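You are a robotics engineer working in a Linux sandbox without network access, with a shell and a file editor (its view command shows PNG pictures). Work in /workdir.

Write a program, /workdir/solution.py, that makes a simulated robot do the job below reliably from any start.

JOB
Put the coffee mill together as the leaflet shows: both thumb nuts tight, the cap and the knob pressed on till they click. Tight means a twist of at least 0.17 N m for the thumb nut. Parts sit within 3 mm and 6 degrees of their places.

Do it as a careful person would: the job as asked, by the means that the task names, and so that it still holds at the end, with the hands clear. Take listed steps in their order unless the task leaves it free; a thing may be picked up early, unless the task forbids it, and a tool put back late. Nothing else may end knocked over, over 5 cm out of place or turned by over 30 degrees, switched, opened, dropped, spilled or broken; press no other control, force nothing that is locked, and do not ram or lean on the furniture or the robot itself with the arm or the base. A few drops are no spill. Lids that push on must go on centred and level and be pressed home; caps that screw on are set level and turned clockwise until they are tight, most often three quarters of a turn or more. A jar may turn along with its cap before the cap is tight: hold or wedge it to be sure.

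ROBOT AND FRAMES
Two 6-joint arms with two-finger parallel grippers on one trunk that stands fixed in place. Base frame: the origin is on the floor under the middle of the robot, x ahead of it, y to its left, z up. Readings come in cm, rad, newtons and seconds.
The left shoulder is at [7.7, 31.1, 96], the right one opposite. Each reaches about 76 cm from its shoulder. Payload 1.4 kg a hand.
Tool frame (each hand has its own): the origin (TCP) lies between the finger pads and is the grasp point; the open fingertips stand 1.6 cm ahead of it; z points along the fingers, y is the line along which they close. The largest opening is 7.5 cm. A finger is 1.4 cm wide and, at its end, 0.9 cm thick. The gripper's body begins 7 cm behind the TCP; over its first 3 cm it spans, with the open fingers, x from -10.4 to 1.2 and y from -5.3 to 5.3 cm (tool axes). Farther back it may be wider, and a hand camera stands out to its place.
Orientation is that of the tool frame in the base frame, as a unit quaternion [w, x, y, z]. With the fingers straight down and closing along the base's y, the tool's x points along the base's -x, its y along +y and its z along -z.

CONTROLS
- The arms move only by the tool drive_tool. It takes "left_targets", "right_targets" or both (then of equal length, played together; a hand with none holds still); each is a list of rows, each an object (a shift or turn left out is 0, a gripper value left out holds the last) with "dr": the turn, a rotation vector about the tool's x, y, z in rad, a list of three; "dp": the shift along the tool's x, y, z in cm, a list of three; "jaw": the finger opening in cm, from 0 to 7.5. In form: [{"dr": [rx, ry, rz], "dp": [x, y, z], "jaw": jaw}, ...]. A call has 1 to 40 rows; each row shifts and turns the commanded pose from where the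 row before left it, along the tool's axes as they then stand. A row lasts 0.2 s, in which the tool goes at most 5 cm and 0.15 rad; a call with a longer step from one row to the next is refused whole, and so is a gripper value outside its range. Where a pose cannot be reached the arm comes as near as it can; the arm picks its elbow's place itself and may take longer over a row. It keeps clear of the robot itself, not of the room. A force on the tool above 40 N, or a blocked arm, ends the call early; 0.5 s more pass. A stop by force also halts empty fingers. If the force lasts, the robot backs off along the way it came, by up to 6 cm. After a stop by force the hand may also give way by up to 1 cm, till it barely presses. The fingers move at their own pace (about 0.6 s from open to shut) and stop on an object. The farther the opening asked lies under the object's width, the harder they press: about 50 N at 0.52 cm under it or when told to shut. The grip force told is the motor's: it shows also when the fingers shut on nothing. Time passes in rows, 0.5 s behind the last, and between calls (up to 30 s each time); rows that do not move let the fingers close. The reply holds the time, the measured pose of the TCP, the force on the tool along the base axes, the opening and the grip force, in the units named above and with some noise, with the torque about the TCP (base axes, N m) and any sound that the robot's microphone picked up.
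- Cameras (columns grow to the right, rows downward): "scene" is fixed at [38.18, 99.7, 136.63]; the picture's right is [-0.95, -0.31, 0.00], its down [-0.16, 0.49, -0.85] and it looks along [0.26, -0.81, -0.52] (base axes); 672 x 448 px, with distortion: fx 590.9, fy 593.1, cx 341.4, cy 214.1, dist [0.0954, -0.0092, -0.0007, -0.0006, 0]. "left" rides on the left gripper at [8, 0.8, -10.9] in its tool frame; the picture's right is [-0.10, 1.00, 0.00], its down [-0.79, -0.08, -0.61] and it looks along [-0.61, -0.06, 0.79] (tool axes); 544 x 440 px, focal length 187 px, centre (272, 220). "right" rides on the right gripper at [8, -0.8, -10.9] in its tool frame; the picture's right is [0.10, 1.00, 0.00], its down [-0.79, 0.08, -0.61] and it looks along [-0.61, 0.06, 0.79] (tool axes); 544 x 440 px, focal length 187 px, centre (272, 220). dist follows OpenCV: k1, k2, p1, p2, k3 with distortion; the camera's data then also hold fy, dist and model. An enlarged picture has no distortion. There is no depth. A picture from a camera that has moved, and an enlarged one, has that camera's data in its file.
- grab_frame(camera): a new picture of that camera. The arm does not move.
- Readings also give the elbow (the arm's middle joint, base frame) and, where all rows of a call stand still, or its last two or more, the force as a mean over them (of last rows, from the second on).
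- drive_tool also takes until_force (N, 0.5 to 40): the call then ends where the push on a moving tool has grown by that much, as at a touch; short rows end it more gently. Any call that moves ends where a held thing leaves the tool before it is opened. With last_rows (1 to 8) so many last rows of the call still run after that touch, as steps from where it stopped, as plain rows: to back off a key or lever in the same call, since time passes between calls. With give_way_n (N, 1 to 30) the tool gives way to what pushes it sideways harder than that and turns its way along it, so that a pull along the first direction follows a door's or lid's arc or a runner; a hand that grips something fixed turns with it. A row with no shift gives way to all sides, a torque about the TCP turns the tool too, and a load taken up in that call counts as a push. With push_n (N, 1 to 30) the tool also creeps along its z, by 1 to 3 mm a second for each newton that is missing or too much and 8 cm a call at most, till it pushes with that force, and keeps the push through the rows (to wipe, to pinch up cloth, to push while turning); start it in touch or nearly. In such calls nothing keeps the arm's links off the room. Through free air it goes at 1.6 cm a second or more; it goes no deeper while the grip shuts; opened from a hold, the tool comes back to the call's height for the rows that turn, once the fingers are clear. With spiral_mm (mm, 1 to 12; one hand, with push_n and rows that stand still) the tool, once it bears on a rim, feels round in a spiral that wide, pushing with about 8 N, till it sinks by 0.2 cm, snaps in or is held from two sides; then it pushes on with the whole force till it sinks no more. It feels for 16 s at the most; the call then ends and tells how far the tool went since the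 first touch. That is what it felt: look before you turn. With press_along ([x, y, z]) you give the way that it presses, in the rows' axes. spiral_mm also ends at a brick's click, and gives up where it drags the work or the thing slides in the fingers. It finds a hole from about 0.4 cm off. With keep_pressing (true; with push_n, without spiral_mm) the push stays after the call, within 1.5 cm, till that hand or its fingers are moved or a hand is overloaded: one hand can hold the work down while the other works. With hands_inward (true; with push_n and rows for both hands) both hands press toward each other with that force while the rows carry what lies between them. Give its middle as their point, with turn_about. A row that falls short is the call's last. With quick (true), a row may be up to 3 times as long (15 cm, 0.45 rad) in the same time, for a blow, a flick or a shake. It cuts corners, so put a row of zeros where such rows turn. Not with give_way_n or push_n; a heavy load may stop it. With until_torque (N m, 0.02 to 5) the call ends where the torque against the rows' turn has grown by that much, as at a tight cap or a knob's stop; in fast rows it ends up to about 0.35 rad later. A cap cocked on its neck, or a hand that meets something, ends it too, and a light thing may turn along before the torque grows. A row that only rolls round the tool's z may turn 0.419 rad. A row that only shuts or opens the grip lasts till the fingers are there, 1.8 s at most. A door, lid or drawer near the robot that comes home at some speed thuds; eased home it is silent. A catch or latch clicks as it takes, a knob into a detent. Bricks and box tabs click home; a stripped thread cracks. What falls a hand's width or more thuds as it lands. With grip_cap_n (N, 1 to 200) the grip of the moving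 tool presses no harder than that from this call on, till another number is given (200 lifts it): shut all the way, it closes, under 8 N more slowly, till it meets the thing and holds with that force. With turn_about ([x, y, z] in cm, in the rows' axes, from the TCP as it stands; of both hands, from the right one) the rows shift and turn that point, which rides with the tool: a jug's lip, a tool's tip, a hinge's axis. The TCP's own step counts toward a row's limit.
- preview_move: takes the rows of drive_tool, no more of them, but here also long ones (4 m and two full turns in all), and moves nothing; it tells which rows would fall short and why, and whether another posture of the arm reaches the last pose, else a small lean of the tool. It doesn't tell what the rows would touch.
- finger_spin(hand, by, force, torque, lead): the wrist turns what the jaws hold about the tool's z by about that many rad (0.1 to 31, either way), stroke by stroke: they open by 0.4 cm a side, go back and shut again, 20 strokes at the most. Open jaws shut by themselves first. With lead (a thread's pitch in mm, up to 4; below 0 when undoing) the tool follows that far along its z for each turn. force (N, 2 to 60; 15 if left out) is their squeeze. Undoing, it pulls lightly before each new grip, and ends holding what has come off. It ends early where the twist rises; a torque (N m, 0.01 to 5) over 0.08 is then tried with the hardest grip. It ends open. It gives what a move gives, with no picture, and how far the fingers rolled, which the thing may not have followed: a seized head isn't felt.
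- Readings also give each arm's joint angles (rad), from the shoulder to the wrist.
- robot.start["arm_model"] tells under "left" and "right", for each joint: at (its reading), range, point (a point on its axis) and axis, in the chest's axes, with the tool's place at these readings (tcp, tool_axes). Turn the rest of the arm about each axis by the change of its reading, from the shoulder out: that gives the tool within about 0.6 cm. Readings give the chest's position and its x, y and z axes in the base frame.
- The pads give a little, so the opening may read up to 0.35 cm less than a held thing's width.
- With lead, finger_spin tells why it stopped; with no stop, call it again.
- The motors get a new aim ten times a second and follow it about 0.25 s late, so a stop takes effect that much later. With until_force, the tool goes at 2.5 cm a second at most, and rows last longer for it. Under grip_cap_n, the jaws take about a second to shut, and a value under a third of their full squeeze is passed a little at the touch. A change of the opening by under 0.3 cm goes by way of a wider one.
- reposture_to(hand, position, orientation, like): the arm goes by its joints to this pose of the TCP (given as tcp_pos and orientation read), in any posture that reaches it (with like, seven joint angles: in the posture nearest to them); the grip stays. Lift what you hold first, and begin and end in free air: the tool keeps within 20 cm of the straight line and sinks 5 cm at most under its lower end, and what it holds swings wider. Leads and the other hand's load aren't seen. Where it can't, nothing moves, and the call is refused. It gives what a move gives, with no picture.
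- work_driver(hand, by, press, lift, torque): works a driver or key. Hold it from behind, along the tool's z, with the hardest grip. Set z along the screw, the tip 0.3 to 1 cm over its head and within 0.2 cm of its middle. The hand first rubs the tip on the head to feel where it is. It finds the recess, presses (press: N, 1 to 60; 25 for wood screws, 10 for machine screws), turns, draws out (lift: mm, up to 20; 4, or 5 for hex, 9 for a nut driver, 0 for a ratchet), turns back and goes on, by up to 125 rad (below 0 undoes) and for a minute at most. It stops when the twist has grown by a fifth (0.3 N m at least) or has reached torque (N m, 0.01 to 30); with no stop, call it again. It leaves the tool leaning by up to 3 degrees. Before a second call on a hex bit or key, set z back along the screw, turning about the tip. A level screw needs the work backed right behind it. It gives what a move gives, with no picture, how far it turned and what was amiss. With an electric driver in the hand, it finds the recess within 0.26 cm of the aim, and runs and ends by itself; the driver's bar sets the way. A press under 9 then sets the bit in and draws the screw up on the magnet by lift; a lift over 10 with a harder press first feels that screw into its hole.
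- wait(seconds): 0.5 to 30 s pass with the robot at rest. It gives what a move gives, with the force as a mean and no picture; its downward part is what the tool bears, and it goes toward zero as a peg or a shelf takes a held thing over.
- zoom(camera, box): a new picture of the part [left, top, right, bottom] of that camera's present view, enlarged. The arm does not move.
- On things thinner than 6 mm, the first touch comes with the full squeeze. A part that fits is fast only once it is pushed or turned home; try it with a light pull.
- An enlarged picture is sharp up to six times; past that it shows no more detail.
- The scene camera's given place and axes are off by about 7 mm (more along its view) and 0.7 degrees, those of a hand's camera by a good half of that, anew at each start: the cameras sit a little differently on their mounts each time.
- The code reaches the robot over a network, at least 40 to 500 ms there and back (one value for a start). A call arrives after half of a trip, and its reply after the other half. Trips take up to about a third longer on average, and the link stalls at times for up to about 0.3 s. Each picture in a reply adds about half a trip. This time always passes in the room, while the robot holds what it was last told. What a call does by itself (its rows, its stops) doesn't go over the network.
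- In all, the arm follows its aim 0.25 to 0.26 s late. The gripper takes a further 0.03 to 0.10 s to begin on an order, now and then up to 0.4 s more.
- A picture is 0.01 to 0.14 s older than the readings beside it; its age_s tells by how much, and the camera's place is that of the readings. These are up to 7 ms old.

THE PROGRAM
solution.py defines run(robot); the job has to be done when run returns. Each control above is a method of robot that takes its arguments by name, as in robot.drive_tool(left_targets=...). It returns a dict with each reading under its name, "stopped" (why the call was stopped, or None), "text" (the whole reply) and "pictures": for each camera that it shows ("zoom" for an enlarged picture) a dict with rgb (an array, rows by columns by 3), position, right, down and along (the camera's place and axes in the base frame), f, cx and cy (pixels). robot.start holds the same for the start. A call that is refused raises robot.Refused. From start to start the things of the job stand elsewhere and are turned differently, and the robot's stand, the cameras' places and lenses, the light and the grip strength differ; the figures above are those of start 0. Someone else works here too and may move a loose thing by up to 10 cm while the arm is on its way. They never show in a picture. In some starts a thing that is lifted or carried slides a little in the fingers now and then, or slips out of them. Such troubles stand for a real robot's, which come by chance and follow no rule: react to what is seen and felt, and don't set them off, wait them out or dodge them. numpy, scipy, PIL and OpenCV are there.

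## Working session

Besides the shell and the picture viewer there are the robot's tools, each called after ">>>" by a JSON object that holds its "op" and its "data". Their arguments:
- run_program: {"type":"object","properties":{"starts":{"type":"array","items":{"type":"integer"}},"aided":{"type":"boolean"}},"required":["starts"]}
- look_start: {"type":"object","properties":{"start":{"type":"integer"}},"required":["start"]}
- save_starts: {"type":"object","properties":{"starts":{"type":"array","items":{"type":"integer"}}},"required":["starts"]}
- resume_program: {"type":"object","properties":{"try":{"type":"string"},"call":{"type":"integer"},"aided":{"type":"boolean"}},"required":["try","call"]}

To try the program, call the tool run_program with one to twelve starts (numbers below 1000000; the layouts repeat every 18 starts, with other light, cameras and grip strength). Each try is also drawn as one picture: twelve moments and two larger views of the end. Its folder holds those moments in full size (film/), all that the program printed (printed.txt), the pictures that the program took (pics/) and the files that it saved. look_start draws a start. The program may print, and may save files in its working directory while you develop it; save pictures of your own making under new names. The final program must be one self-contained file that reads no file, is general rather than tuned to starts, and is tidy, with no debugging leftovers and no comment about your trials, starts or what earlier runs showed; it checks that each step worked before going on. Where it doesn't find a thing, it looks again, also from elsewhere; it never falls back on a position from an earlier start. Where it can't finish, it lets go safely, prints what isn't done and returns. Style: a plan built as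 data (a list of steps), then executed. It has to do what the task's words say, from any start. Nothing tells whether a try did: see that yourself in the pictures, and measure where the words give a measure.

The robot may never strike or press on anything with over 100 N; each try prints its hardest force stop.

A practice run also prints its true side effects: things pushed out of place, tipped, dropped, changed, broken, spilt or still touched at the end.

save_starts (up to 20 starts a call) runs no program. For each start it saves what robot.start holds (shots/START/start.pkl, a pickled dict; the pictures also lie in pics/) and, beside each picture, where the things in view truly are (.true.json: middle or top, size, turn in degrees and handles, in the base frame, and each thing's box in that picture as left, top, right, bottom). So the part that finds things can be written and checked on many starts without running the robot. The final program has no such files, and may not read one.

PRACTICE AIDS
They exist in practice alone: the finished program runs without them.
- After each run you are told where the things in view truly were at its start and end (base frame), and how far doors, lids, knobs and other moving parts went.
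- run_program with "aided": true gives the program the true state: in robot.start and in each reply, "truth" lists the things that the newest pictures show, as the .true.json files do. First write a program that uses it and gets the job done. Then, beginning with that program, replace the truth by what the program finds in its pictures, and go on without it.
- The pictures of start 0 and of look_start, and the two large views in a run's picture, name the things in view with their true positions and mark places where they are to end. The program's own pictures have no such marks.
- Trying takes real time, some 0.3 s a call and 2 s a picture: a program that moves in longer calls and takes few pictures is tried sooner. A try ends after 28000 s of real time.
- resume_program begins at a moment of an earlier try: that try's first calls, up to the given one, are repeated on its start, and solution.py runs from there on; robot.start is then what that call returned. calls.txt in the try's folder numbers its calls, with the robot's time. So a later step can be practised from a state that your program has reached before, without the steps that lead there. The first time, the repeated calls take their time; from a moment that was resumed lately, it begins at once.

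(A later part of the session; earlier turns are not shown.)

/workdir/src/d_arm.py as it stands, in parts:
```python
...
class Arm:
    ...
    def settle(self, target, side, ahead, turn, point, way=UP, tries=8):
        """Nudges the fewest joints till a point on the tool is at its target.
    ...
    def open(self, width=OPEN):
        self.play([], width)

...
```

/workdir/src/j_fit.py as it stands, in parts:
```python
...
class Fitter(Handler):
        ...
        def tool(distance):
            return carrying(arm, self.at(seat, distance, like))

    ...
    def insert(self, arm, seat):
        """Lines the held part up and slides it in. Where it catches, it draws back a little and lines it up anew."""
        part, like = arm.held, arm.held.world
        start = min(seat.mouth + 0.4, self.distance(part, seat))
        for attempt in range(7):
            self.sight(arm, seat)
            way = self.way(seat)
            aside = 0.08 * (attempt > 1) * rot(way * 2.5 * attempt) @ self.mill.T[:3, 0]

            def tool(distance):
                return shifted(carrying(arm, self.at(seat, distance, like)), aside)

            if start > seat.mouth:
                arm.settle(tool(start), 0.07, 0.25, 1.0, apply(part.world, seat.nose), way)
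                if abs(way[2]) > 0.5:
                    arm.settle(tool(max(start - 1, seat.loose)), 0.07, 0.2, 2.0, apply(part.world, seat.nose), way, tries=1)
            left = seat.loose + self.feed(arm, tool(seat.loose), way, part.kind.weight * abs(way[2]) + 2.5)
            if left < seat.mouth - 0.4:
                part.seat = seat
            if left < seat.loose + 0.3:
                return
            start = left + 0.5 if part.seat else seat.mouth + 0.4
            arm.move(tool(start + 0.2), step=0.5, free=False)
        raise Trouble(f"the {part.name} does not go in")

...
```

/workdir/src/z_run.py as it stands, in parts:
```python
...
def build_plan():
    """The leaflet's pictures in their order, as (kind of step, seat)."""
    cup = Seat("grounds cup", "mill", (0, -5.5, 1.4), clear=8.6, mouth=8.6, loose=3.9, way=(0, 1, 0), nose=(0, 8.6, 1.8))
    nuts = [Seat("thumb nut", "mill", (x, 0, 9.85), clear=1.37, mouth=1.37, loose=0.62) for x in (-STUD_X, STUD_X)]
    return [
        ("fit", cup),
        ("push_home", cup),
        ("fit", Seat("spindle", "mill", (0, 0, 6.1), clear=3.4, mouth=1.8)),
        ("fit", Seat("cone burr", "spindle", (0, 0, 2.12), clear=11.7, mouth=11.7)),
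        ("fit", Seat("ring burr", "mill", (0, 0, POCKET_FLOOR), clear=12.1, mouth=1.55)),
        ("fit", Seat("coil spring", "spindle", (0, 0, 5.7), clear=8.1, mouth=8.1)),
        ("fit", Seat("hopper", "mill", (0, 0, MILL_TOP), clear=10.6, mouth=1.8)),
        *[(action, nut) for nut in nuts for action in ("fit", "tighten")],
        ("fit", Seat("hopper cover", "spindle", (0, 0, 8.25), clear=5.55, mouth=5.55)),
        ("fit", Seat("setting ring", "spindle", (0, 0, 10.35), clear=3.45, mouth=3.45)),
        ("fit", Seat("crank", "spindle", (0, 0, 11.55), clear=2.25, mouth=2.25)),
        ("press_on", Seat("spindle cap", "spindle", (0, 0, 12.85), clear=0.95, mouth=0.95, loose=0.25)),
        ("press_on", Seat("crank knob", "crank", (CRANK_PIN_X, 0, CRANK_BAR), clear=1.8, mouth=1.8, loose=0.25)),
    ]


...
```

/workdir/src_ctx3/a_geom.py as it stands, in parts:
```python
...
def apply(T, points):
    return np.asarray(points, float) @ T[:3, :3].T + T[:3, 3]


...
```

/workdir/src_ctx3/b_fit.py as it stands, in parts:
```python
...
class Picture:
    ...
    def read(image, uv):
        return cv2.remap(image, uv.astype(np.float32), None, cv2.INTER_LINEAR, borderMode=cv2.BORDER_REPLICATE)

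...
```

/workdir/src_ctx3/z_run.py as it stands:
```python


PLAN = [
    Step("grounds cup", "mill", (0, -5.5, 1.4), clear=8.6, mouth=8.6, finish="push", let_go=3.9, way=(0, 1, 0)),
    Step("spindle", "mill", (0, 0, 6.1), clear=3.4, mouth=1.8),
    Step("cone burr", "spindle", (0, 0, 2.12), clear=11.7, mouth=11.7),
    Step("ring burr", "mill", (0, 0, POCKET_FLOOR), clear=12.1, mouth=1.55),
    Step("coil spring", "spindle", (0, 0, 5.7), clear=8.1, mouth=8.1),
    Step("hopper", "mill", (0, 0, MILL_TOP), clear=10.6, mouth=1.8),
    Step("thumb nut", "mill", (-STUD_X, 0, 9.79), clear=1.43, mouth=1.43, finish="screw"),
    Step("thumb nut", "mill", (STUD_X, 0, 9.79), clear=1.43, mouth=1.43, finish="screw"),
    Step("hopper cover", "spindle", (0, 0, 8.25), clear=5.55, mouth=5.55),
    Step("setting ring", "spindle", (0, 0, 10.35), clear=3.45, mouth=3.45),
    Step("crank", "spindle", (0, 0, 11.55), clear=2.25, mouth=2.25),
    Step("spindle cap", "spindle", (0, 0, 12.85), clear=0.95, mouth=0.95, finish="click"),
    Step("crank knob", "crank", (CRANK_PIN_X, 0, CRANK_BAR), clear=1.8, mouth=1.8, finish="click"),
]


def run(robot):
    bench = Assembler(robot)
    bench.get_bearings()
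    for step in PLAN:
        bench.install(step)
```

```bash
cd /workdir && cat src/a_geom.py src/b_fit.py; cat build.py lg.sh
```

```text
import functools
import heapq
import itertools
import math
from dataclasses import dataclass

import cv2
import numpy as np
from scipy.spatial.transform import Rotation

cv2.setNumThreads(1)


# ---------------------------------------------------------------- poses (cm, rad, 4 x 4 matrices)

UP = np.array([0.0, 0.0, 1.0])
DEG = math.pi / 180


def norm(v):
    return float(np.linalg.norm(v))


def unit(v):
    return np.asarray(v, float) / norm(v)


def wrap(angle, period=2 * math.pi):
    return (angle + period / 2) % period - period / 2


def rot(vector):
    return cv2.Rodrigues(np.asarray(vector, float))[0]


def rotvec(matrix):
    return Rotation.from_matrix(matrix).as_rotvec()


def pose(position=(0, 0, 0), turn=None):
    """A pose from a position and either a rotation matrix or an angle about the vertical."""
    T = np.eye(4)
    T[:3, 3] = position
    if turn is not None:
        T[:3, :3] = turn if np.ndim(turn) else rot(UP * turn)
    return T


def inv(T):
    return pose(-T[:3, :3].T @ T[:3, 3], T[:3, :3].T)


def apply(T, points):
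    return np.asarray(points, float) @ T[:3, :3].T + T[:3, 3]


def from_twist(x):
    return pose(x[:3], rot(x[3:]))


def to_twist(T):
    return np.r_[T[:3, 3], rotvec(T[:3, :3])]


def shifted(T, shift):
    return pose(T[:3, 3] + shift, T[:3, :3])


def turned(T, vector, about):
    """T turned by a rotation vector (base axes) about a point."""
    R = rot(vector)
    return pose(R @ (T[:3, 3] - about) + about, R @ T[:3, :3])


def yaw_of(T):
    return math.atan2(T[1, 0] - T[0, 1], T[0, 0] + T[1, 1])


def lean_of(T):
    return math.acos(np.clip(T[2, 2], -1, 1))


def tool_pose(position, heading, tilt):
    """Fingers leaning forward by tilt toward the heading, closing along a level line."""
    return pose(position, rot(UP * heading) @ rot([0, -tilt, 0]) @ np.diag([-1.0, 1.0, -1.0]))


def finger_pose(point, position, heading, tilt):
    """The tool pose that has a point of the tool at a position."""
    T = tool_pose((0, 0, 0), heading, tilt)
    return shifted(T, position - apply(T, point))


def heading_of(tool):
    return math.atan2(-tool[0, 1], tool[1, 1])


# ---------------------------------------------------------------- shapes

def loft(rings):
    """A closed solid through rings of points, from the bottom ring out, up and in to the top ring."""
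    rings = np.asarray(rings, float)
    m, n = rings.shape[:2]
    points = np.vstack([rings.reshape(-1, 3), rings[0].mean(0), rings[-1].mean(0)])
    i = np.arange(n)
    j = (i + 1) % n
    faces = [np.c_[j, i, np.full(n, m * n)], np.c_[i + (m - 1) * n, j + (m - 1) * n, np.full(n, m * n + 1)]]
    for k in range(0, (m - 1) * n, n):
        faces += [np.c_[i + k, j + k, j + k + n], np.c_[i + k, j + k + n, i + k + n]]
    return points, np.vstack(faces)


def circle(radius, z, n=40):
    a = np.arange(n) * 2 * math.pi / n
    return np.c_[radius * np.cos(a), radius * np.sin(a), np.full(n, z)]


def rectangle(half_x, half_y, z, corner=0.0):
    if not corner:
        return np.array([[half_x, half_y, z], [-half_x, half_y, z], [-half_x, -half_y, z], [half_x, -half_y, z]])
    a = (np.arange(4)[:, None] + np.linspace(0, 1, 5)).ravel() * math.pi / 2
    return np.repeat(rectangle(half_x - corner, half_y - corner, z), 5, 0) + corner * np.c_[np.cos(a), np.sin(a), 0 * a]


def lathe(*profile, n=40):
    return loft([circle(r, z, n) for r, z in profile])


def block(half_x, half_y, low, high, corner=0.0, fillet=0.0):
    if not fillet:
        return loft([rectangle(half_x, half_y, z, corner) for z in (low, high)])
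    arc = [(fillet * (1 - math.sin(a)), fillet * (1 - math.cos(a))) for a in np.linspace(0, math.pi / 2, 4)]
    levels = [(inset, low + rise) for inset, rise in arc] + [(inset, high - rise) for inset, rise in arc[::-1]]
    return loft([rectangle(half_x - d, half_y - d, z, max(corner - d, 0.01)) for d, z in levels])


def placed(solid, position, turn=None):
    return apply(pose(position, turn), solid[0]), solid[1]


def bounds(points):
    middle, half = (points.max(0) + points.min(0)) / 2, np.ptp(points, axis=0) / 2
    return middle, half, np.hypot(*(points - middle)[:, :2].T).max() < 1.02 * half[:2].min()


class Shape:
    """Solids, plus closed lines drawn on them, that can tell which edges a camera sees."""

    def __init__(self, solids, lines=(), crease=40 * DEG):
        starts = np.cumsum([0] + [len(points) for points, _ in solids] + [len(line) for line in lines])
        self.points = np.vstack([points for points, _ in solids] + list(lines))
        self.faces = np.vstack([faces + start for (_, faces), start in zip(solids, starts)])
        a, b, c = self.points[self.faces].transpose(1, 0, 2)
        normals = np.cross(b - a, c - a)
        self.areas = np.linalg.norm(normals, axis=1) + 1e-12
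        self.normals = normals / self.areas[:, None]
        self.levels = (self.normals * a).sum(1)
        edges = np.sort(self.faces[:, [0, 1, 1, 2, 2, 0]].reshape(-1, 2), axis=1)
        order = np.lexsort(edges.T)
        self.edges = edges[order[::2]]
        self.sides = order.reshape(-1, 2) // 3
        self.sharp = (self.normals[self.sides[:, 0]] * self.normals[self.sides[:, 1]]).sum(1) < math.cos(crease)
        loops = [start + np.arange(len(line)) for line, start in zip(lines, starts[len(solids):])]
        self.lines = np.vstack([np.zeros((0, 2), int)] + [np.c_[loop, np.roll(loop, 1)] for loop in loops])
        self.low, self.high = self.points.min(0), self.points.max(0)
        self.middle = (self.low + self.high) / 2
        self.reach = float(np.linalg.norm(self.points - self.middle, axis=1).max())
        self.bounds = [bounds(points) for points, _ in solids]

    def distance(self, points):
        """How far each point lies outside the boxes and upright cylinders round the solids."""
        nearest = np.full(len(points), np.inf)
        for middle, half, is_round in self.bounds:
            gaps = np.abs(points - middle) - half
            if is_round:
                gaps[:, :2] = np.c_[np.hypot(*(points - middle)[:, :2].T) - half[0], np.full(len(points), -9.0)]
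            nearest = np.minimum(nearest, np.linalg.norm(np.maximum(gaps, 0), axis=1) + np.minimum(gaps.max(1), 0))
        return nearest

    def skin(self, spacing):
        """Points on the surface, about a spacing apart."""
        rng = np.random.default_rng(0)
        count = int(2 * self.areas.sum() / spacing ** 2)
        faces = self.faces[rng.choice(len(self.faces), count, p=self.areas / self.areas.sum())]
        points = np.vstack([self.points, (self.points[faces] * rng.dirichlet(np.ones(3), count)[..., None]).sum(1)])
        return points[np.unique(np.round(points / spacing), axis=0, return_index=True)[1]]

    def edges_from(self, eye):
        front = (self.normals @ eye > self.levels)[self.sides]
        return np.vstack([self.edges[(front[:, 0] != front[:, 1]) | (self.sharp & front[:, 0])], self.lines])

    def hides(self, eye, points, slack=0.08):
        """Which of the points lie behind this shape, seen from the eye."""
        rays = points - eye
        lengths = np.linalg.norm(rays, axis=1)
        rays = rays / lengths[:, None]
        along = rays @ (self.middle - eye)
        near = np.flatnonzero(norm(self.middle - eye) ** 2 - along ** 2 < self.reach ** 2)
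        hidden = np.zeros(len(points), bool)
        front = self.normals @ eye > self.levels
        if len(near) and front.any():
            a, b, c = (self.points[self.faces[front]] - eye).transpose(1, 0, 2)
            d = rays[near]
            ray, face = np.nonzero((d @ np.cross(a, b).T <= 0) & (d @ np.cross(b, c).T <= 0) & (d @ np.cross(c, a).T <= 0))
            normals = self.normals[front][face]
            depth = (normals * a[face]).sum(1) / np.minimum((normals * d[ray]).sum(1), -1e-9)
            hidden[near[ray[(depth > 0) & (depth < lengths[near[ray]] - slack)]]] = True
        return hidden


# ---------------------------------------------------------------- fitting shapes to pictures

def spread(shift, turn):
    """Information matrix for standard deviations of shift (cm) and turn (degrees) along a body's own axes."""
    return np.diag(np.r_[np.broadcast_to(shift, 3), np.broadcast_to(turn, 3) * DEG] ** -2.0)


class Body:
    """A pose in its parent's frame, or in the base frame, with an optional shape."""

    def __init__(self, name, shape=None, T=None, parent=None):
        self.name, self.shape, self.parent = name, shape, parent
        self.T = np.eye(4) if T is None else T

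    def chain(self):
        return [self] + (self.parent.chain() if self.parent else [])

    @property
    def world(self):
        return self.parent.world @ self.T if self.parent else self.T

    @property
    def place(self):
        return self.world[:3, 3]

    def attach(self, parent):
        T = self.world
        self.parent, self.T = parent, inv(parent.world) @ T if parent else T


class Picture:
    """An undistorted picture taken by a camera body, with its colour gradients."""

    def __init__(self, data, camera):
        self.camera, self.rgb, self.f = camera, data["rgb"], float(data["f"])
        self.centre = np.array([data["cx"] - 0.5, data["cy"] - 0.5])
        self.size = np.array(self.rgb.shape[1::-1])
        self.smooth = cv2.GaussianBlur(self.rgb.astype(np.float32), (0, 0), 0.8)
        self.gx = cv2.Sobel(self.smooth, -1, 1, 0, scale=1 / 8)
        self.gy = cv2.Sobel(self.smooth, -1, 0, 1, scale=1 / 8)
        self.grain = float(np.quantile(np.linalg.norm(self.gx[::3, ::3], axis=2), 0.3))
        self.maps = {}

    def pixels(self, local):
        return self.centre + self.f * local[..., :2] / np.maximum(local[..., 2:], 0.5)

    def project(self, points):
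        return self.pixels(apply(inv(self.camera.world), points))

    def inside(self, uv, margin=3):
        return ((uv > margin) & (uv < self.size - 1 - margin)).all(-1)

    @staticmethod
    def read(image, uv):
        return cv2.remap(image, uv.astype(np.float32), None, cv2.INTER_LINEAR, borderMode=cv2.BORDER_REPLICATE)

    def strength(self, rise, brightness):
        ratio = np.maximum(rise, 0) / (1.2 * self.grain + 0.25 + 0.008 * brightness)
        return ratio ** 2 / (ratio ** 2 + 2)

    def crossings(self, uv, normals, width):
        """The sharp edges along short lines through the points: their offsets and strengths."""
        steps = np.arange(-width - 3, width + 4)
        line = uv[:, None] + steps[:, None] * normals[:, None]
        side = 1.5 * normals[:, None, ::-1] * [1, -1]
        gx, gy = (sum(self.read(g, line + k * side) for k in (-1, 0, 1)) / 3 for g in (self.gx, self.gy))
        nx, ny = normals.T[:, :, None, None].astype(np.float32)
        across = np.linalg.norm(gx * nx + gy * ny, axis=2)
        along = np.linalg.norm(gy * nx - gx * ny, axis=2)[:, 3:-3]
        mid, before, after = across[:, 3:-3], across[:, 2:-4], across[:, 4:-2]
        rise = mid - np.minimum(across[:, :-6], across[:, 6:]) - 1.2 * along
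        weight = self.strength(rise, self.read(self.smooth, line[:, 3:-3]).mean(2)) * ((mid >= before) & (mid > after))
        weight *= self.inside(line[:, 3:-3], 1) * (0.4 + 0.6 * mid / (mid.max(1, keepdims=True) + 1e-6))
        offset = steps[3:-3] + np.clip(0.5 * (before - after) / np.minimum(before - 2 * mid + after, -1e-6), -0.5, 0.5)
        best = np.argsort(-weight, axis=1)[:, :5]
        return np.take_along_axis(offset, best, 1), np.take_along_axis(weight, best, 1)

    def edge_maps(self, slack):
        """For eight directions, how strong an edge lies within slack pixels of each pixel."""
        if not self.maps:
            xx, xy, yy = (self.gx ** 2).sum(2), (self.gx * self.gy).sum(2), (self.gy ** 2).sum(2)
            size = np.sqrt(xx + yy)
            rise = size - cv2.morphologyEx(size, cv2.MORPH_OPEN, np.ones((7, 7), np.uint8))
            strong = self.strength(0.7 * rise, self.smooth.mean(2))
            angle = np.arctan2(2 * xy, xx - yy)
            self.maps[0] = [(255 * strong * np.clip(4 * np.cos(angle - k * math.pi / 4) - 2.6, 0, 1)).astype(np.uint8)
                            for k in range(8)]
        if slack not in self.maps:
            disc = cv2.getStructuringElement(cv2.MORPH_ELLIPSE, (2 * slack + 1,) * 2)
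            self.maps[slack] = [cv2.blur(cv2.dilate(layer, disc), (slack | 1,) * 2) for layer in self.maps[0]]
        return np.asarray(self.maps[slack])

    def near_edge(self, uv, radius):
        """Which of the pixels have a clear edge within the radius."""
        distance = cv2.distanceTransform((self.edge_maps(1).max(0) < 150).astype(np.uint8), cv2.DIST_L2, 3)
        return distance[tuple(np.clip(uv, 0, self.size - 1).astype(int).T[::-1])] < radius


class Outline:
    """Points spread evenly over those edges of a body that a picture should show."""

    def __init__(self, picture, body, others=(), count=250):
        self.picture, self.body = picture, body
        shape, eye = body.shape, picture.camera.place
        view = inv(picture.camera.world) @ body.world
        edges = shape.edges_from(inv(view)[:3, 3])
        ends = apply(view, shape.points[edges])
        uv = picture.pixels(ends)
        lengths = np.linalg.norm(uv[:, 1] - uv[:, 0], axis=1) * (ends[..., 2] > 2).all(1)
        lengths *= ((uv.max(1) > 0) & (uv.min(1) < picture.size)).all(1)
        total = np.cumsum(lengths) + 1e-9
        marks = np.arange(0.5, total[-1], max(2.5, total[-1] / (4 * count)))
        which = np.searchsorted(total, marks)
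        edges, share = edges[which], ((total[which] - marks) / lengths[which])[:, None]
        a, b = shape.points[edges[:, 0]], shape.points[edges[:, 1]]
        points = a + share * (b - a)
        keep = np.flatnonzero(picture.inside(picture.pixels(apply(view, points))))
        for other in [body] + [o for o in others if o is not body]:
            if len(keep):
                back = inv(other.world)
                keep = keep[~other.shape.hides(apply(back, eye), apply(back @ body.world, points[keep]))]
        if len(keep) > count:
            keep = keep[np.linspace(0, len(keep) - 1, count).astype(int)]
        self.edges, self.share, self.points = edges[keep], share[keep], points[keep]
        self.tangents = ((b - a) / np.linalg.norm(b - a, axis=1, keepdims=True))[keep]

    def __len__(self):
        return len(self.points)

    def project(self):
        view = inv(self.picture.camera.world) @ self.body.world
        local = apply(view, self.points)
        uv = self.picture.pixels(local)
        run = self.picture.pixels(local + 0.01 * self.tangents @ view[:3, :3].T) - uv
        return local, uv, run[:, ::-1] * [1, -1] / (np.linalg.norm(run, axis=1, keepdims=True) + 1e-12)

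    def search(self, width):
        local, self.uv, self.normals = self.project()
        self.scale = self.picture.f / max(float(np.median(local[:, 2])), 2.0)
        self.width = int(np.clip(width * self.scale, 3, 40))
        self.offsets, self.weights = self.picture.crossings(self.uv, self.normals, self.width)

    def misfit(self, sigma):
        """Per point, the softly chosen distance to an edge in pixels and the trust in it."""
        self.local, uv, _ = self.project()
        gaps = self.offsets - ((uv - self.uv) * self.normals).sum(1, keepdims=True)
        likely = self.weights * np.exp(-0.5 * (gaps / sigma) ** 2)
        total = likely.sum(1)
        return (likely * gaps).sum(1) / (total + 1e-9), total / (total + 0.15)

    def pull(self):
        """How each point's pixel distance changes with its position in the base frame."""
        depth = np.maximum(self.local[:, 2:], 0.5)
        back = -(self.normals * self.local[:, :2]).sum(1, keepdims=True) / depth
        return self.picture.f / depth * np.c_[self.normals, back] @ self.picture.camera.world[:3, :3].T

    def jacobian(self, free):
        pull, points = self.pull(), apply(self.body.world, self.points)
        J = np.zeros((len(self), 6 * len(free)))
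        for k, body in enumerate(free):
            sign = (body in self.body.chain()) - (body in self.picture.camera.chain())
            if sign:
                T = body.world
                J[:, 6 * k:6 * k + 6] = sign * np.c_[pull @ T[:3, :3], np.cross(points - T[:3, 3], pull) @ T[:3, :3]]
        return J

    def scores(self, shifts, slack):
        """Edge support for the body under each shift (base frame), with slack in cm."""
        local, _, normals = self.project()
        picture = self.picture
        maps = picture.edge_maps(int(np.clip(round(slack * picture.f / np.median(local[:, 2])), 1, 12)))
        layer = np.round(np.arctan2(normals[:, 1], normals[:, 0]) * 8 / math.pi).astype(int) % 8
        moves = (shifts @ picture.camera.world[:3, :3]).astype(np.float32)
        uv = picture.pixels(local.astype(np.float32) + moves[:, None])
        u, v = np.clip(uv + 0.5, 0, picture.size - 1).astype(int).transpose(2, 0, 1)
        return (maps[layer, v, u] * picture.inside(uv, 1)).mean(1) / 255


class Fit:
    """Moves the free bodies until the edges of the seen ones match the pictures.

    views: (picture, body) pairs; priors: body -> (expected pose, information matrix);
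    width: how far the edges may be off at first, in cm.
    """

    def __init__(self, views, priors, others=(), width=0.3):
        self.free = list(priors)
        self.covariance = np.linalg.inv(self.prior(priors)[0])
        for band in [w for w in (width, width / 3) if w > 0.1] + [0.06]:
            self.outlines = [o for o in (Outline(picture, body, others) for picture, body in views) if len(o) > 5]
            for outline in self.outlines:
                outline.search(band)
            for share in (0.5, 0.5, 0.35, 0.25, 0.18, 0.12):
                self.step(priors, share)
        self.support = {}
        for outline in self.outlines:
            trust = outline.misfit(self.noise(outline) + 0.3)[1]
            self.support.setdefault(outline.body, []).append(trust)

    @staticmethod
    def noise(outline):
        return math.hypot(0.5, 0.012 * outline.scale)

    def prior(self, priors):
        H, g = np.zeros((6 * len(self.free),) * 2), np.zeros(6 * len(self.free))
        for k, body in enumerate(self.free):
            expected, information = priors[body]
            part = slice(6 * k, 6 * k + 6)
            H[part, part], g[part] = information, information @ to_twist(inv(body.T) @ expected)
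        return H, g

    def step(self, priors, share):
        H, g = self.prior(priors)
        for outline in self.outlines:
            sigma = max(share * outline.width, self.noise(outline))
            gaps, trust = outline.misfit(sigma)
            J = outline.jacobian(self.free)
            weights = trust / sigma ** 2 * min(0.5, 40 / len(outline))
            H += J.T @ (J * weights[:, None])
            g += J.T @ (gaps * weights)
        self.covariance = np.linalg.inv(H)
        for body, change in zip(self.free, (self.covariance @ g).reshape(-1, 6)):
            body.T = body.T @ from_twist(change)

    def match(self, *bodies):
        """The share of the bodies' visible edges that were found, from 0 to about 0.85."""
        trust = np.concatenate([[]] + [trust for body in bodies for trust in self.support.get(body, [])])
        return float(trust.mean()) if len(trust) > 15 else 0.0

    def information(self, body):
        k = 6 * self.free.index(body)
        return np.linalg.inv(self.covariance[k:k + 6, k:k + 6])
import glob,sys
src=''.join(open(f).read() for f in sorted(glob.glob('/workdir/src/*.py')))
if len(sys.argv)>1:
    src+='\n\nDEV_ARGS=%r\n'%(sys.argv[2:],)+open('/workdir/devhook.py').read()
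open('/workdir/solution.py','w').write(src)
#!/bin/bash
# lg.sh run from to
awk -v a=$2 -v b=$3 '{n=substr($1,2)+0; if($1~/^\[/) c=n; if(c>=a&&c<=b) print}' /workdir/runs/$1/log.txt | grep -v -E "${4:-zzzz}" | sed -E 's/ +/ /g; s/\[ /[/g; s/ \]/]/g' | cut -c1-${W:-210}
```

```bash
cd /workdir && cat devhook.py devmore.py; cat rep.py; ls runs | tail -5
```

```text
# ======== dev hooks
import pickle, time, sys, os, traceback, builtins
np.set_printoptions(precision=2,suppress=True,linewidth=200)
_log=open('log.txt','w'); _calls=[0]; _clock=[0.]
def LOG(*a): builtins.print(f'[{_calls[0]} {_clock[0]:.0f}s]',*a,file=_log,flush=True)
def print(*a): LOG('PRINT',*a); builtins.print(*a) if not str(a[0]).startswith(' ') and os.environ.get('REPLAY') is None and _say else None
_say=False
class Proxy:
    def __init__(s,robot):
        s._r=robot; s.start=robot.start; s.Refused=robot.Refused; s._f=open('replies.pkl','wb') if not isinstance(robot,Replay) else None
        s._keep('start',{},robot.start)
    def _keep(s,name,kw,r):
        if not s._f: return
        r=dict(r); r['pictures']={k:{**v,'rgb':cv2.imencode('.png',v['rgb'],[cv2.IMWRITE_PNG_COMPRESSION,1])[1]} for k,v in r.get('pictures',{}).items()}
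        pickle.dump((name,kw,r),s._f); s._f.flush()
    def __getattr__(s,name):
        def call(**kw):
            r=getattr(s._r,name)(**kw); _calls[0]+=1; _clock[0]=r.get('clock',_clock[0]); s._keep(name,kw,r)
            extra=[l for l in r.get('text','').split('\n') if not l.startswith(('left_','right_','clock','chest','left joints','right joints')) and l.strip()]
            if name=='drive_tool' and (extra or r.get('stopped')): LOG('   TEXT',extra,r.get('stopped'))
            return r
        return call
class Replay:
    class Refused(Exception): pass
        s.f=open(path,'rb'); s.start=s.next()[2]
    def next(s):
        name,kw,r=pickle.load(s.f)
        for v in r['pictures'].values(): v['rgb']=cv2.imdecode(v['rgb'],1)
        return name,kw,r
    def __getattr__(s,name):
        def call(**kw):
            n,_,r=s.next()
            if n!=name: raise SystemExit(f'replay diverged at {_calls[0]}: wanted {name}, had {n}')
            return r
        return call
def overlay(outlines,name,flip=True):
    pics=[]
    for o in outlines:
        if o.picture not in pics: pics.append(o.picture)
    ims=[]
    for p in pics:
        im=(255*np.clip(p.rgb[:,:,::-1]/max(60,np.quantile(p.rgb[::4,::4],.995)),0,1)**.65).astype(np.uint8).copy()
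        for o in outlines:
            if o.picture is p:
                t=o.misfit(Fit.noise(o)+.3)[1]
                for (u,v),tt in zip(o.project()[1],t): cv2.circle(im,(int(u*16),int(v*16)),13,(0,255,0) if tt>.5 else (255,0,255),-1,cv2.LINE_AA,4)
        ims.append(im[::-1,::-1])
    if ims:
        os.makedirs('ov',exist_ok=True); cv2.imwrite(f'ov/{_calls[0]:04d}_{name.replace(" ","_")}.jpg',np.hstack(ims),[cv2.IMWRITE_JPEG_QUALITY,88])
_last={}
_fit_init=Fit.__init__
def _fi(s,*a,**k): _fit_init(s,*a,**k); _last['fit']=s
Fit.__init__=_fi
def hook(cls,name,after):
    if not hasattr(cls,name): return
    f=getattr(cls,name)
    def g(s,*a,**k):
        t=time.process_time(); r=f(s,*a,**k); _last['cpu']=time.process_time()-t; after(s,r,*a,**k); return r
    setattr(cls,name,g)
_learn=Arm.learn
def _l(s,fit):
    before=s.prior()[0]; seen=s.T; _learn(s,fit); g=gap_between(before,seen)
    LOG('  learn',s.side,'surprise',g[:3],g[3:]/DEG,'rest',norm(gap_between(seen,s.T)[:3]).__round__(3),{b.name:round(fit.match(b),2) for b in fit.support})
    overlay(fit.outlines,'learn_'+s.side) if 'ovl' in DEV_ARGS else None
Arm.learn=_l
hook(Arm,'play',lambda s,r,aims,*a,**k:LOG('   play',s.side,len(aims),'at',s.T[:3,3],'lag',s.lag/DEG,'sag',s.sag/DEG,'F',s.force,'jaw',s.jaw))
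_settle=Arm.settle
def _s(s,target,side,ahead,turn,point,*a,**k):
    ride=apply(inv(s.T),point); n=_calls[0]; r=_settle(s,target,side,ahead,turn,point,*a,**k)
    LOG('  settle',r,_calls[0]-n,gap_between(s.T,target,apply(s.T,ride))*[1,1,1,57.3,57.3,57.3]); return r
Arm.settle=_s
hook(Bench,'place_camera',lambda s,r,arm:LOG('camera',arm.side,arm.camera.T[:3,3],round(_last['fit'].match(arm.fingers),2)))
hook(Bench,'find_part',lambda s,r,arm,kind,*a,**k:LOG('find',kind.name,None if r is None else r.place,'cpu %.1f'%_last['cpu']))
def _ex(s,r,arm,part,*a,**k):
    f=_last['fit']; 
    if not f.outlines: return
    p=f.outlines[-1].picture; pts=apply(part.world,part.kind.skin); pts=pts[~part.shape.hides(apply(inv(part.world),p.camera.place),part.kind.skin)]
    LOG('  examine',part.name,round(r,2),part.place,round(yaw_of(part.world)/DEG,1),'hue',np.median(hues(p.read(p.smooth,p.project(pts)[None])[0]),axis=0)); overlay(f.outlines,'examine_'+part.name)
hook(Bench,'examine',_ex)
exec(open('/workdir/devmore.py').read())
_run=run
def run(robot):
    t=time.process_time()
    try: _run(Proxy(robot))
    except Exception: LOG(traceback.format_exc()); builtins.print(traceback.format_exc()[-130:])
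    LOG('cpu',time.process_time()-t)
if __name__=='__main__' and os.environ.get('REPLAY'): run(Replay(os.environ['REPLAY']))
import types,io
def G(g): return np.r_[g[:3],g[3:]/DEG]
def _mod():
    m=types.ModuleType(__name__); m.__dict__.update(globals()); sys.modules[__name__]=m
_named={**{'k'+k:v for k,v in KINDS.items()},**{'s'+k:v.shape for k,v in KINDS.items()},**{k:v for k,v in globals().items() if isinstance(v,Shape)}}
class _P(pickle.Pickler):
    def persistent_id(s,o):
        if isinstance(o,Proxy): return 'robot'
        if isinstance(o,(Shape,Kind,Seat)): return next((k for k,v in _named.items() if v is o),None)
def save_state(bench,name):
    if __name__!='__main__': _mod()
    os.makedirs('st',exist_ok=True)
    with open(f'st/{_calls[0]}.pkl','wb') as f: _P(f).dump(bench)
    LOG('STATE',name,_calls[0])
def load_state(path,robot=None):
    class U(pickle.Unpickler):
        def persistent_load(s,k): return robot if k=='robot' else _named[k]
        def find_class(s,m,n): return globals()[n] if n in globals() and m in('<run_path>','__main__','solution') else super().find_class(m,n)
    return U(open(path,'rb')).load()
def before(cls,name,f0):
    if not hasattr(cls,name): return
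    f=getattr(cls,name)
    def g(s,*a,**k): f0(s,*a,**k); return f(s,*a,**k)
    setattr(cls,name,g)
PLAN=build_plan(); build_plan=lambda:PLAN
_named.update({'seat%d'%k:st[1] for k,st in enumerate(PLAN)})
def _pre(action):
    def f(s,seat): s.dev_step=[k for k,st in enumerate(PLAN) if st[0]==action and st[1] is seat][0]; save_state(s,seat.part); LOG('=== STEP',action,seat.part)
    return f
if 'quick' in DEV_ARGS:
    def _t(s,seat): s.part_in(seat).attach(s.mill)
    Assembler.tighten=_t
for _a in {a for a,_ in PLAN}: before(Assembler,_a,_pre(_a))
before(Handler,'grip',lambda s,part,g:LOG('pick',part.name,g.arm.side,'score %.2f'%g.score,'tilt %.0f'%(180-lean_of(g.hold)/DEG),'heads',np.array([heading_of(g.source@g.hold),heading_of(g.goal@g.hold)])/DEG))
hook(Planner,'route',lambda s,r,arm,*a:LOG(' route',arm.side,[T[:3,3].round().tolist() for T in r],'cpu %.1f'%_last['cpu']))
def inhand(arm):
    p=arm.held; T=inv(pose(arm.T[:3,3],heading_of(arm.T)))@p.world; c=apply(inv(pose(arm.T[:3,3],heading_of(arm.T))),apply(arm.T,FINGER_CORNER))
    return np.r_[apply(T,p.kind.grip)-c,T[:2,2]/DEG,yaw_of(T)/DEG]
def _ins(s,r,arm,*a,**k): LOG('  inspect',r,'inhand',inhand(arm)); overlay(_last['fit'].outlines,'inspect')
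hook(Handler,'inspect',_ins)
def inmill(s,T): T=inv(s.mill.T)@T; return np.r_[T[:3,3],T[:2,2]/DEG,yaw_of(T)/DEG]
def _si(s,r,arm,step,*a,**k):
    f=_last['fit']; LOG('  sight',{b.name:[round(float(t.mean()),2) for t in v] for b,v in f.support.items()},'inhand',inhand(arm),'part',inmill(s,arm.held.world),'guide',inmill(s,s.guide(step).world)); overlay(f.outlines,'sight')
hook(Assembler,'sight',_si)
_feed=Fitter.feed
def _fd(arm,*a):
    r=_feed(arm,*a); LOG('  feed %.2f'%r,arm.force); return r
Fitter.feed=staticmethod(_fd)
def _ch(s,r,arm,part,*a,**k): LOG('CHECK',part.name,r and round(r,2),round(_last['fit'].match(part),2),inmill(s,part.world)); overlay(_last['fit'].outlines,'check')
hook(Assembler,'locate',_ch)
_state=[a for a in DEV_ARGS if a.endswith('.pkl')]
if _state:
    def run(robot):
        bench=load_state(_state[0],robot); _calls[0]=int(os.path.basename(_state[0])[:-4])
        execute(bench,PLAN[bench.dev_step:])
_exp=[a for a in DEV_ARGS if a.endswith('.py')]
if _exp:
    exec(open(_exp[0]).read())
    def run(robot):
        bench=load_state(_state[0],robot); _calls[0]=int(os.path.basename(_state[0])[:-4])
        experiment(bench,robot)
import pickle,sys
def load(p):
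    f=open(p+'/replies.pkl','rb'); out=[]
    while True:
        try: out.append(pickle.load(f))
        except EOFError: return out
if __name__=='__main__':
    R=load(sys.argv[1]); 
    for k in sys.argv[2:]:
        n,kw,r=R[int(k)]; print(n,str(kw)[:300]); print(r['text'])
016_start3
017_start3
018_start1
018_start12
018_start6
```

```bash
cd /workdir && W=190 ./lg.sh 018_start6 40 100 "learn|route|examine|find" | head -70
```

```text
[40 95s] play left 3 at [44.38 41.92 80.11] lag [0.34 0.97 -0.87 -0.68 0.41 0.65] sag [0.01 -0.04 -0.02 -0.01 -0.04 -0.03] F [-0.9 -1. 1.3] jaw 7.5
[41 96s] play left 4 at [45.42 41.92 78.57] lag [0.29 0.83 -0.44 -0.95 0.52 0.65] sag [0.01 -0.03 -0.04 -0.02 -0.04 -0.01] F [-0.3 0. 0.6] jaw 7.5
[42 97s] play left 1 at [45.49 41.94 78.33] lag [0.29 0.63 -0.32 -0.85 0.51 0.63] sag [0.02 -0.02 -0.03 -0.05 -0.03 0.01] F [-0.7 0. -0.1] jaw 7.5
[42 97s] settle True 1 [-0.06 -0.02 0.07 0.02 -0.14 0.29]
[43 99s] play left 0 at [45.67 42.02 78.44] lag [0.25 0.67 -0.3 -0.39 0.24 0.23] sag [0.02 -0.02 -0.03 -0.05 -0.03 0.01] F [-2.1 -0.7 0.6] jaw 5.72
[44 100s] play left 3 at [45.77 41.93 80.55] lag [0.01 -0.73 -0.31 0.26 0.13 0.25] sag [0.02 -0.02 -0.03 -0.05 -0.03 0.01] F [-0.7 -0.3 -1.7] jaw 5.72
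[45 100s] inspect 0.6414721702750235 inhand [-0.05 0. 0.05 -0.83 -0.22 -89.91]
[46 105s] play left 18 at [42.98 11.77 79.17] lag [0.07 1.02 -1.11 -0.2 0.33 0.01] sag [0.02 -0.02 -0.01 -0.07 -0.03 0.01] F [-1.7 0.5 0.5] jaw 5.72
[47 108s] play right 8 at [44.4 -13.28 97.39] lag [0.16 0.75 -0.77 0.61 -0.74 -0.51] sag [0.01 -0.02 -0.01 -0. 0. -0.01] F [-0.4 -0.6 -0.4] jaw 7.47
[53 108s] sight {'grounds cup': [0.61, 0.69, 0.66], 'mill': [0.8, 0.73, 0.8]} inhand [-0.02 -0.01 -0.01 1.22 0.34 -90.09] part [-0.02 -16.53 0.88 -0.34 1.22 -0.22] guide [0. 0. 0. 0. 0. 0.]
[54 112s] play left 1 at [43.8 11.57 79.39] lag [0.06 0.66 -0.44 -0.2 0.23 0.03] sag [0. -0. -0.04 -0.05 -0.03 -0.01] F [-1.1 0.5 -0.3] jaw 5.72
[54 112s] settle True 1 [-0.31 0.17 -0.18 0.31 0.15 0.24]
[55 113s] play left 2 at [44.32 11.28 79.15] lag [0.31 0.77 -0.63 0.57 0.53 0.29] sag [0. -0. -0.04 -0.05 -0.03 -0.01] F [-1.7 1.3 -0.2] jaw 5.72
[58 113s] sight {'grounds cup': [0.61, 0.66, 0.62], 'mill': [0.76, 0.75, 0.77]} inhand [-0.04 0. 0.01 0.19 -0.08 -89.95] part [-0.02 -14.81 1.32 0.08 0.19 0.16] guide [0. 0. 0. 0. 0. 0.]
[59 115s] play left 1 at [44.6 11.16 79.28] lag [0.29 0.7 -0.42 -0.61 0.48 0.3] sag [0.01 -0.01 -0.04 -0.05 -0.02 -0.01] F [-0.7 0.5 -0.8] jaw 5.72
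[60 116s] play left 1 at [44.48 11.31 79.19] lag [0.38 0.68 -0.44 0.6 0.43 0.3] sag [0.01 -0.01 -0.04 -0.05 -0.02 -0.01] F [-0.7 0.3 -0.5] jaw 5.72
[61 116s] play left 1 at [44.45 10.97 79.25] lag [0.23 0.7 -0.41 -0.62 0.04 0.18] sag [0.01 -0.01 -0.04 -0.05 -0.02 -0.01] F [-0.2 -0.3 -1.3] jaw 5.72
[62 117s] play left 1 at [44.34 11.19 79.17] lag [0.21 0.71 -0.44 0.39 0.36 0.18] sag [0.01 -0.01 -0.04 -0.05 -0.02 -0.01] F [0.2 -0.2 -0.3] jaw 5.72
[63 118s] play left 1 at [44.61 11.12 79.32] lag [0.27 0.67 -0.15 -0.75 0.45 0.19] sag [0.01 -0.01 -0.04 -0.05 -0.02 -0.01] F [-0.3 0.6 -0.7] jaw 5.72
[64 119s] play left 1 at [44.32 11.26 79.17] lag [0.25 0.65 -0.15 0.16 0.4 0.18] sag [0.01 -0.01 -0.04 -0.05 -0.02 -0.01] F [0. -0.1 -0.4] jaw 5.72
[65 120s] play left 1 at [44.4 11.16 79.23] lag [0.14 0.69 -0.21 -0.67 0.29 0.18] sag [0.01 -0.01 -0.04 -0.05 -0.02 -0.01] F [0.2 0.1 0.3] jaw 5.72
[65 120s] settle True 7 [0.17 -0.04 0.02 -0.24 -0.1 -0.2]
[66 121s] play left 4 at [45.01 10.99 79.02] lag [-0.25 1.02 -0.85 -0.74 -0.47 -0.19] sag [0.01 -0.01 -0.04 -0.05 -0.02 -0.01] F [-3.8 1.4 1.1] jaw 5.72
[67 124s] play left 9 at [44.93 10.73 79.16] lag [0. 0.32 -1.15 -4.03 -0.36 -0.05] sag [0.01 -0.01 -0.04 -0.05 -0.02 -0.01] F [-2.3 1.6 -0.5] jaw 5.72
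[67 124s] feed 4.60 [-2.3 1.6 -0.5]
[68 125s] play left 2 at [44.48 11.28 79.33] lag [0. -0.67 0.4 -0.29 0.13 -0.21] sag [0.01 -0.01 -0.04 -0.05 -0.02 -0.01] F [0.5 -1.1 -1.2] jaw 5.72
[71 125s] sight {'grounds cup': [0.64, 0.65, 0.63], 'mill': [0.7, 0.76, 0.78]} inhand [-0.04 0.01 0.01 0.05 0.17 -89.9] part [0.1 -14.79 1.36 -0.17 0.05 -0.23] guide [0. 0. 0. 0. 0. 0.]
[72 127s] play left 1 at [44.31 11.21 79.18] lag [-0.03 -0.67 0.39 -0.71 0.46 -0.2] sag [0.01 -0.01 -0.04 -0.05 -0.02 -0.01] F [0.1 0.2 -2.2] jaw 5.72
[73 128s] play left 1 at [44.43 11.14 79.24] lag [-0.08 -0.69 0.43 -0.61 0.59 -0.09] sag [0.01 -0.01 -0.04 -0.05 -0.02 -0.01] F [0.1 0.2 -1.2] jaw 5.72
[74 129s] play left 1 at [44.51 11.31 79.28] lag [-0.1 -0.63 0.41 -0.63 0.05 0.33] sag [0.01 -0.01 -0.04 -0.05 -0.02 -0.01] F [0.8 0. -1.3] jaw 5.72
[75 130s] play left 1 at [44.31 11.24 79.21] lag [-0.07 -0.62 0.39 0.57 -0.2 0.33] sag [0.01 -0.01 -0.04 -0.05 -0.02 -0.01] F [1.3 -0.2 -0.7] jaw 5.72
[76 131s] play left 1 at [44.15 11.26 79.17] lag [-0.1 -0.57 0.37 0.05 -0.01 -0.03] sag [0.01 -0.01 -0.04 -0.05 -0.02 -0.01] F [1.9 -1.2 -2.2] jaw 5.72
[77 132s] play left 1 at [44.36 11.33 79.22] lag [-0.05 -0.58 0.31 -0.53 0.16 0.2] sag [0.01 -0.01 -0.04 -0.05 -0.02 -0.01] F [0.8 -0.9 0.] jaw 5.72
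[78 132s] play left 1 at [44.39 11.25 79.24] lag [0.01 -0.6 0.3 -0.27 -0.26 0.2] sag [0.01 -0.01 -0.04 -0.05 -0.02 -0.01] F [0. 0.2 -0.2] jaw 5.72
[78 132s] settle True 7 [0.17 -0.12 -0.04 0.11 0.2 -0.25]
[79 134s] play left 4 at [45.37 10.72 79.28] lag [-0.07 0.95 -0.79 0.5 -0.44 -0.17] sag [0.01 -0.01 -0.04 -0.05 -0.02 -0.01] F [-2. 1. 0.5] jaw 5.72
[80 135s] play left 4 at [46.48 10.18 79.26] lag [-0.26 0.76 -0.6 0.65 -0.41 0.27] sag [0.01 -0.01 -0.04 -0.05 -0.02 -0.01] F [-1.1 0.8 -1.5] jaw 5.72
[81 137s] play left 4 at [47.51 9.57 79.29] lag [0.14 0.89 -0.75 0.71 -0.31 0.08] sag [0.01 -0.01 -0.04 -0.05 -0.02 -0.01] F [-0.9 0.5 -0.7] jaw 5.72
[82 138s] play left 4 at [48.15 9.37 79.44] lag [-0.22 1.49 -0.87 -1.15 -0.19 -0.15] sag [0.01 -0.01 -0.04 -0.05 -0.02 -0.01] F [-8.3 3.2 3.4] jaw 5.72
[83 141s] play left 9 at [48.2 9.19 79.39] lag [0.05 0.64 -1.46 -3.64 0.4 0.34] sag [0.01 -0.01 -0.04 -0.05 -0.02 -0.01] F [-4.2 0.9 0.2] jaw 5.72
[83 141s] feed 0.99 [-4.2 0.9 0.2]
[84 142s] play left 2 at [47.68 9.74 79.35] lag [-0.13 -0.58 0.66 -0.84 0.36 0.42] sag [0.01 -0.01 -0.04 -0.05 -0.02 -0.01] F [1.8 -0.9 -0.7] jaw 5.72
[87 142s] sight {'grounds cup': [0.66, 0.67, 0.47], 'mill': [0.76, 0.72, 0.8]} inhand [-0.06 0.02 0.01 -0.05 0.03 -89.76] part [-0.1 -11.14 1.46 -0.03 -0.05 0.07] guide [0. 0. 0. 0. 0. 0.]
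[88 144s] play left 4 at [48.11 9.37 79.41] lag [0.18 1.45 -1.06 -1.04 0.32 0.56] sag [0.01 -0.01 -0.04 -0.05 -0.02 -0.01] F [-5.4 3.4 2.5] jaw 5.72
[89 147s] play left 9 at [48.19 9.27 79.29] lag [0.12 0.37 -1.36 -3.6 0.33 0.43] sag [0.01 -0.01 -0.04 -0.05 -0.02 -0.01] F [-4.4 3.4 -1.1] jaw 5.72
[89 147s] feed 1.05 [-4.4 3.4 -1.1]
[90 148s] play left 2 at [47.56 9.63 79.23] lag [-0.19 -0.81 0.52 -0.44 -0.32 0.15] sag [0.01 -0.01 -0.04 -0.05 -0.02 -0.01] F [1.2 -0.5 -0.9] jaw 5.72
[93 148s] sight {'grounds cup': [0.63, 0.66, 0.5], 'mill': [0.77, 0.72, 0.81]} inhand [-0.05 0.02 0.01 -0.12 -0.03 -89.72] part [-0.08 -11.15 1.42 0.03 -0.12 0.24] guide [0. 0. 0. 0. 0. 0.]
[94 151s] play left 4 at [48.16 9.38 79.35] lag [0.21 1.69 -1.4 -0.49 -0.35 0.34] sag [0.01 -0.01 -0.04 -0.05 -0.02 -0.01] F [-7.3 3.8 2.9] jaw 5.72
[95 153s] play left 9 at [48.21 9.35 79.27] lag [0.2 0.62 -0.27 -3.7 0.27 0.43] sag [0.01 -0.01 -0.04 -0.05 -0.02 -0.01] F [-4. 2.5 2.5] jaw 5.72
[95 153s] feed 1.06 [-4. 2.5 2.5]
[96 154s] play left 2 at [47.6 9.76 79.19] lag [-0.07 -0.67 0.5 -0.54 -0.31 0.25] sag [0.01 -0.01 -0.04 -0.05 -0.02 -0.01] F [0.9 -1.1 -0.3] jaw 5.72
[99 154s] sight {'grounds cup': [0.65, 0.65, 0.51], 'mill': [0.73, 0.7, 0.81]} inhand [-0.05 0.02 0.01 -0.36 0.19 -89.74] part [0. -11.18 1.34 -0.19 -0.36 0.16] guide [0. 0. 0. 0. 0. 0.]
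[100 157s] play left 4 at [48.13 9.46 79.41] lag [-0.07 1.44 -0.94 -1.14 0.37 -0.21] sag [0.01 -0.01 -0.04 -0.05 -0.02 -0.01] F [-4.7 2.2 0.4] jaw 5.72
```

View /workdir/start0/pics/000_scene.png

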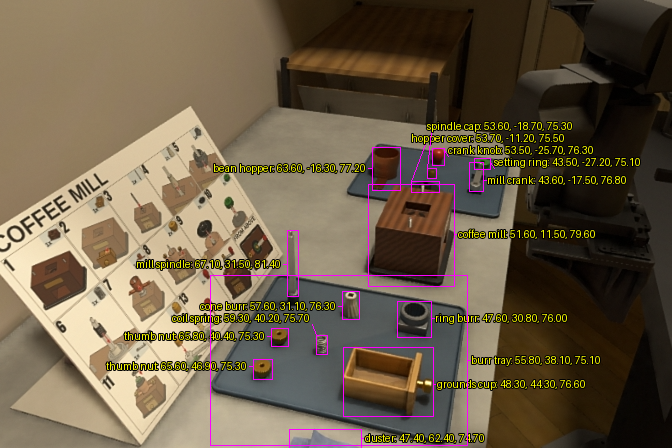

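```bash
cd /workdir && python - <<'E'
import re
p='src/z_run.py'; s=open(p).read()
s=s.replace('(0, -5.5, 1.4), clear=8.6, mouth=8.6, loose=3.9','(0, -5.5, 1.52), clear=8.6, mouth=8.6, loose=5.2')
open(p,'w').write(s)
p='src/j_fit.py'; s=open(p).read()
s=s.replace('''            if start > seat.mouth:
                arm.settle(tool(start), 0.07, 0.25, 1.0, apply(part.world, seat.nose), way)
''','''            if start > seat.mouth:
                arm.settle(tool(start), 0.07, 0.25, 1.0, apply(part.world, seat.nose), way)
''')
open(p,'w').write(s)
E
python build.py dev quick
```

```text
(no output)
```

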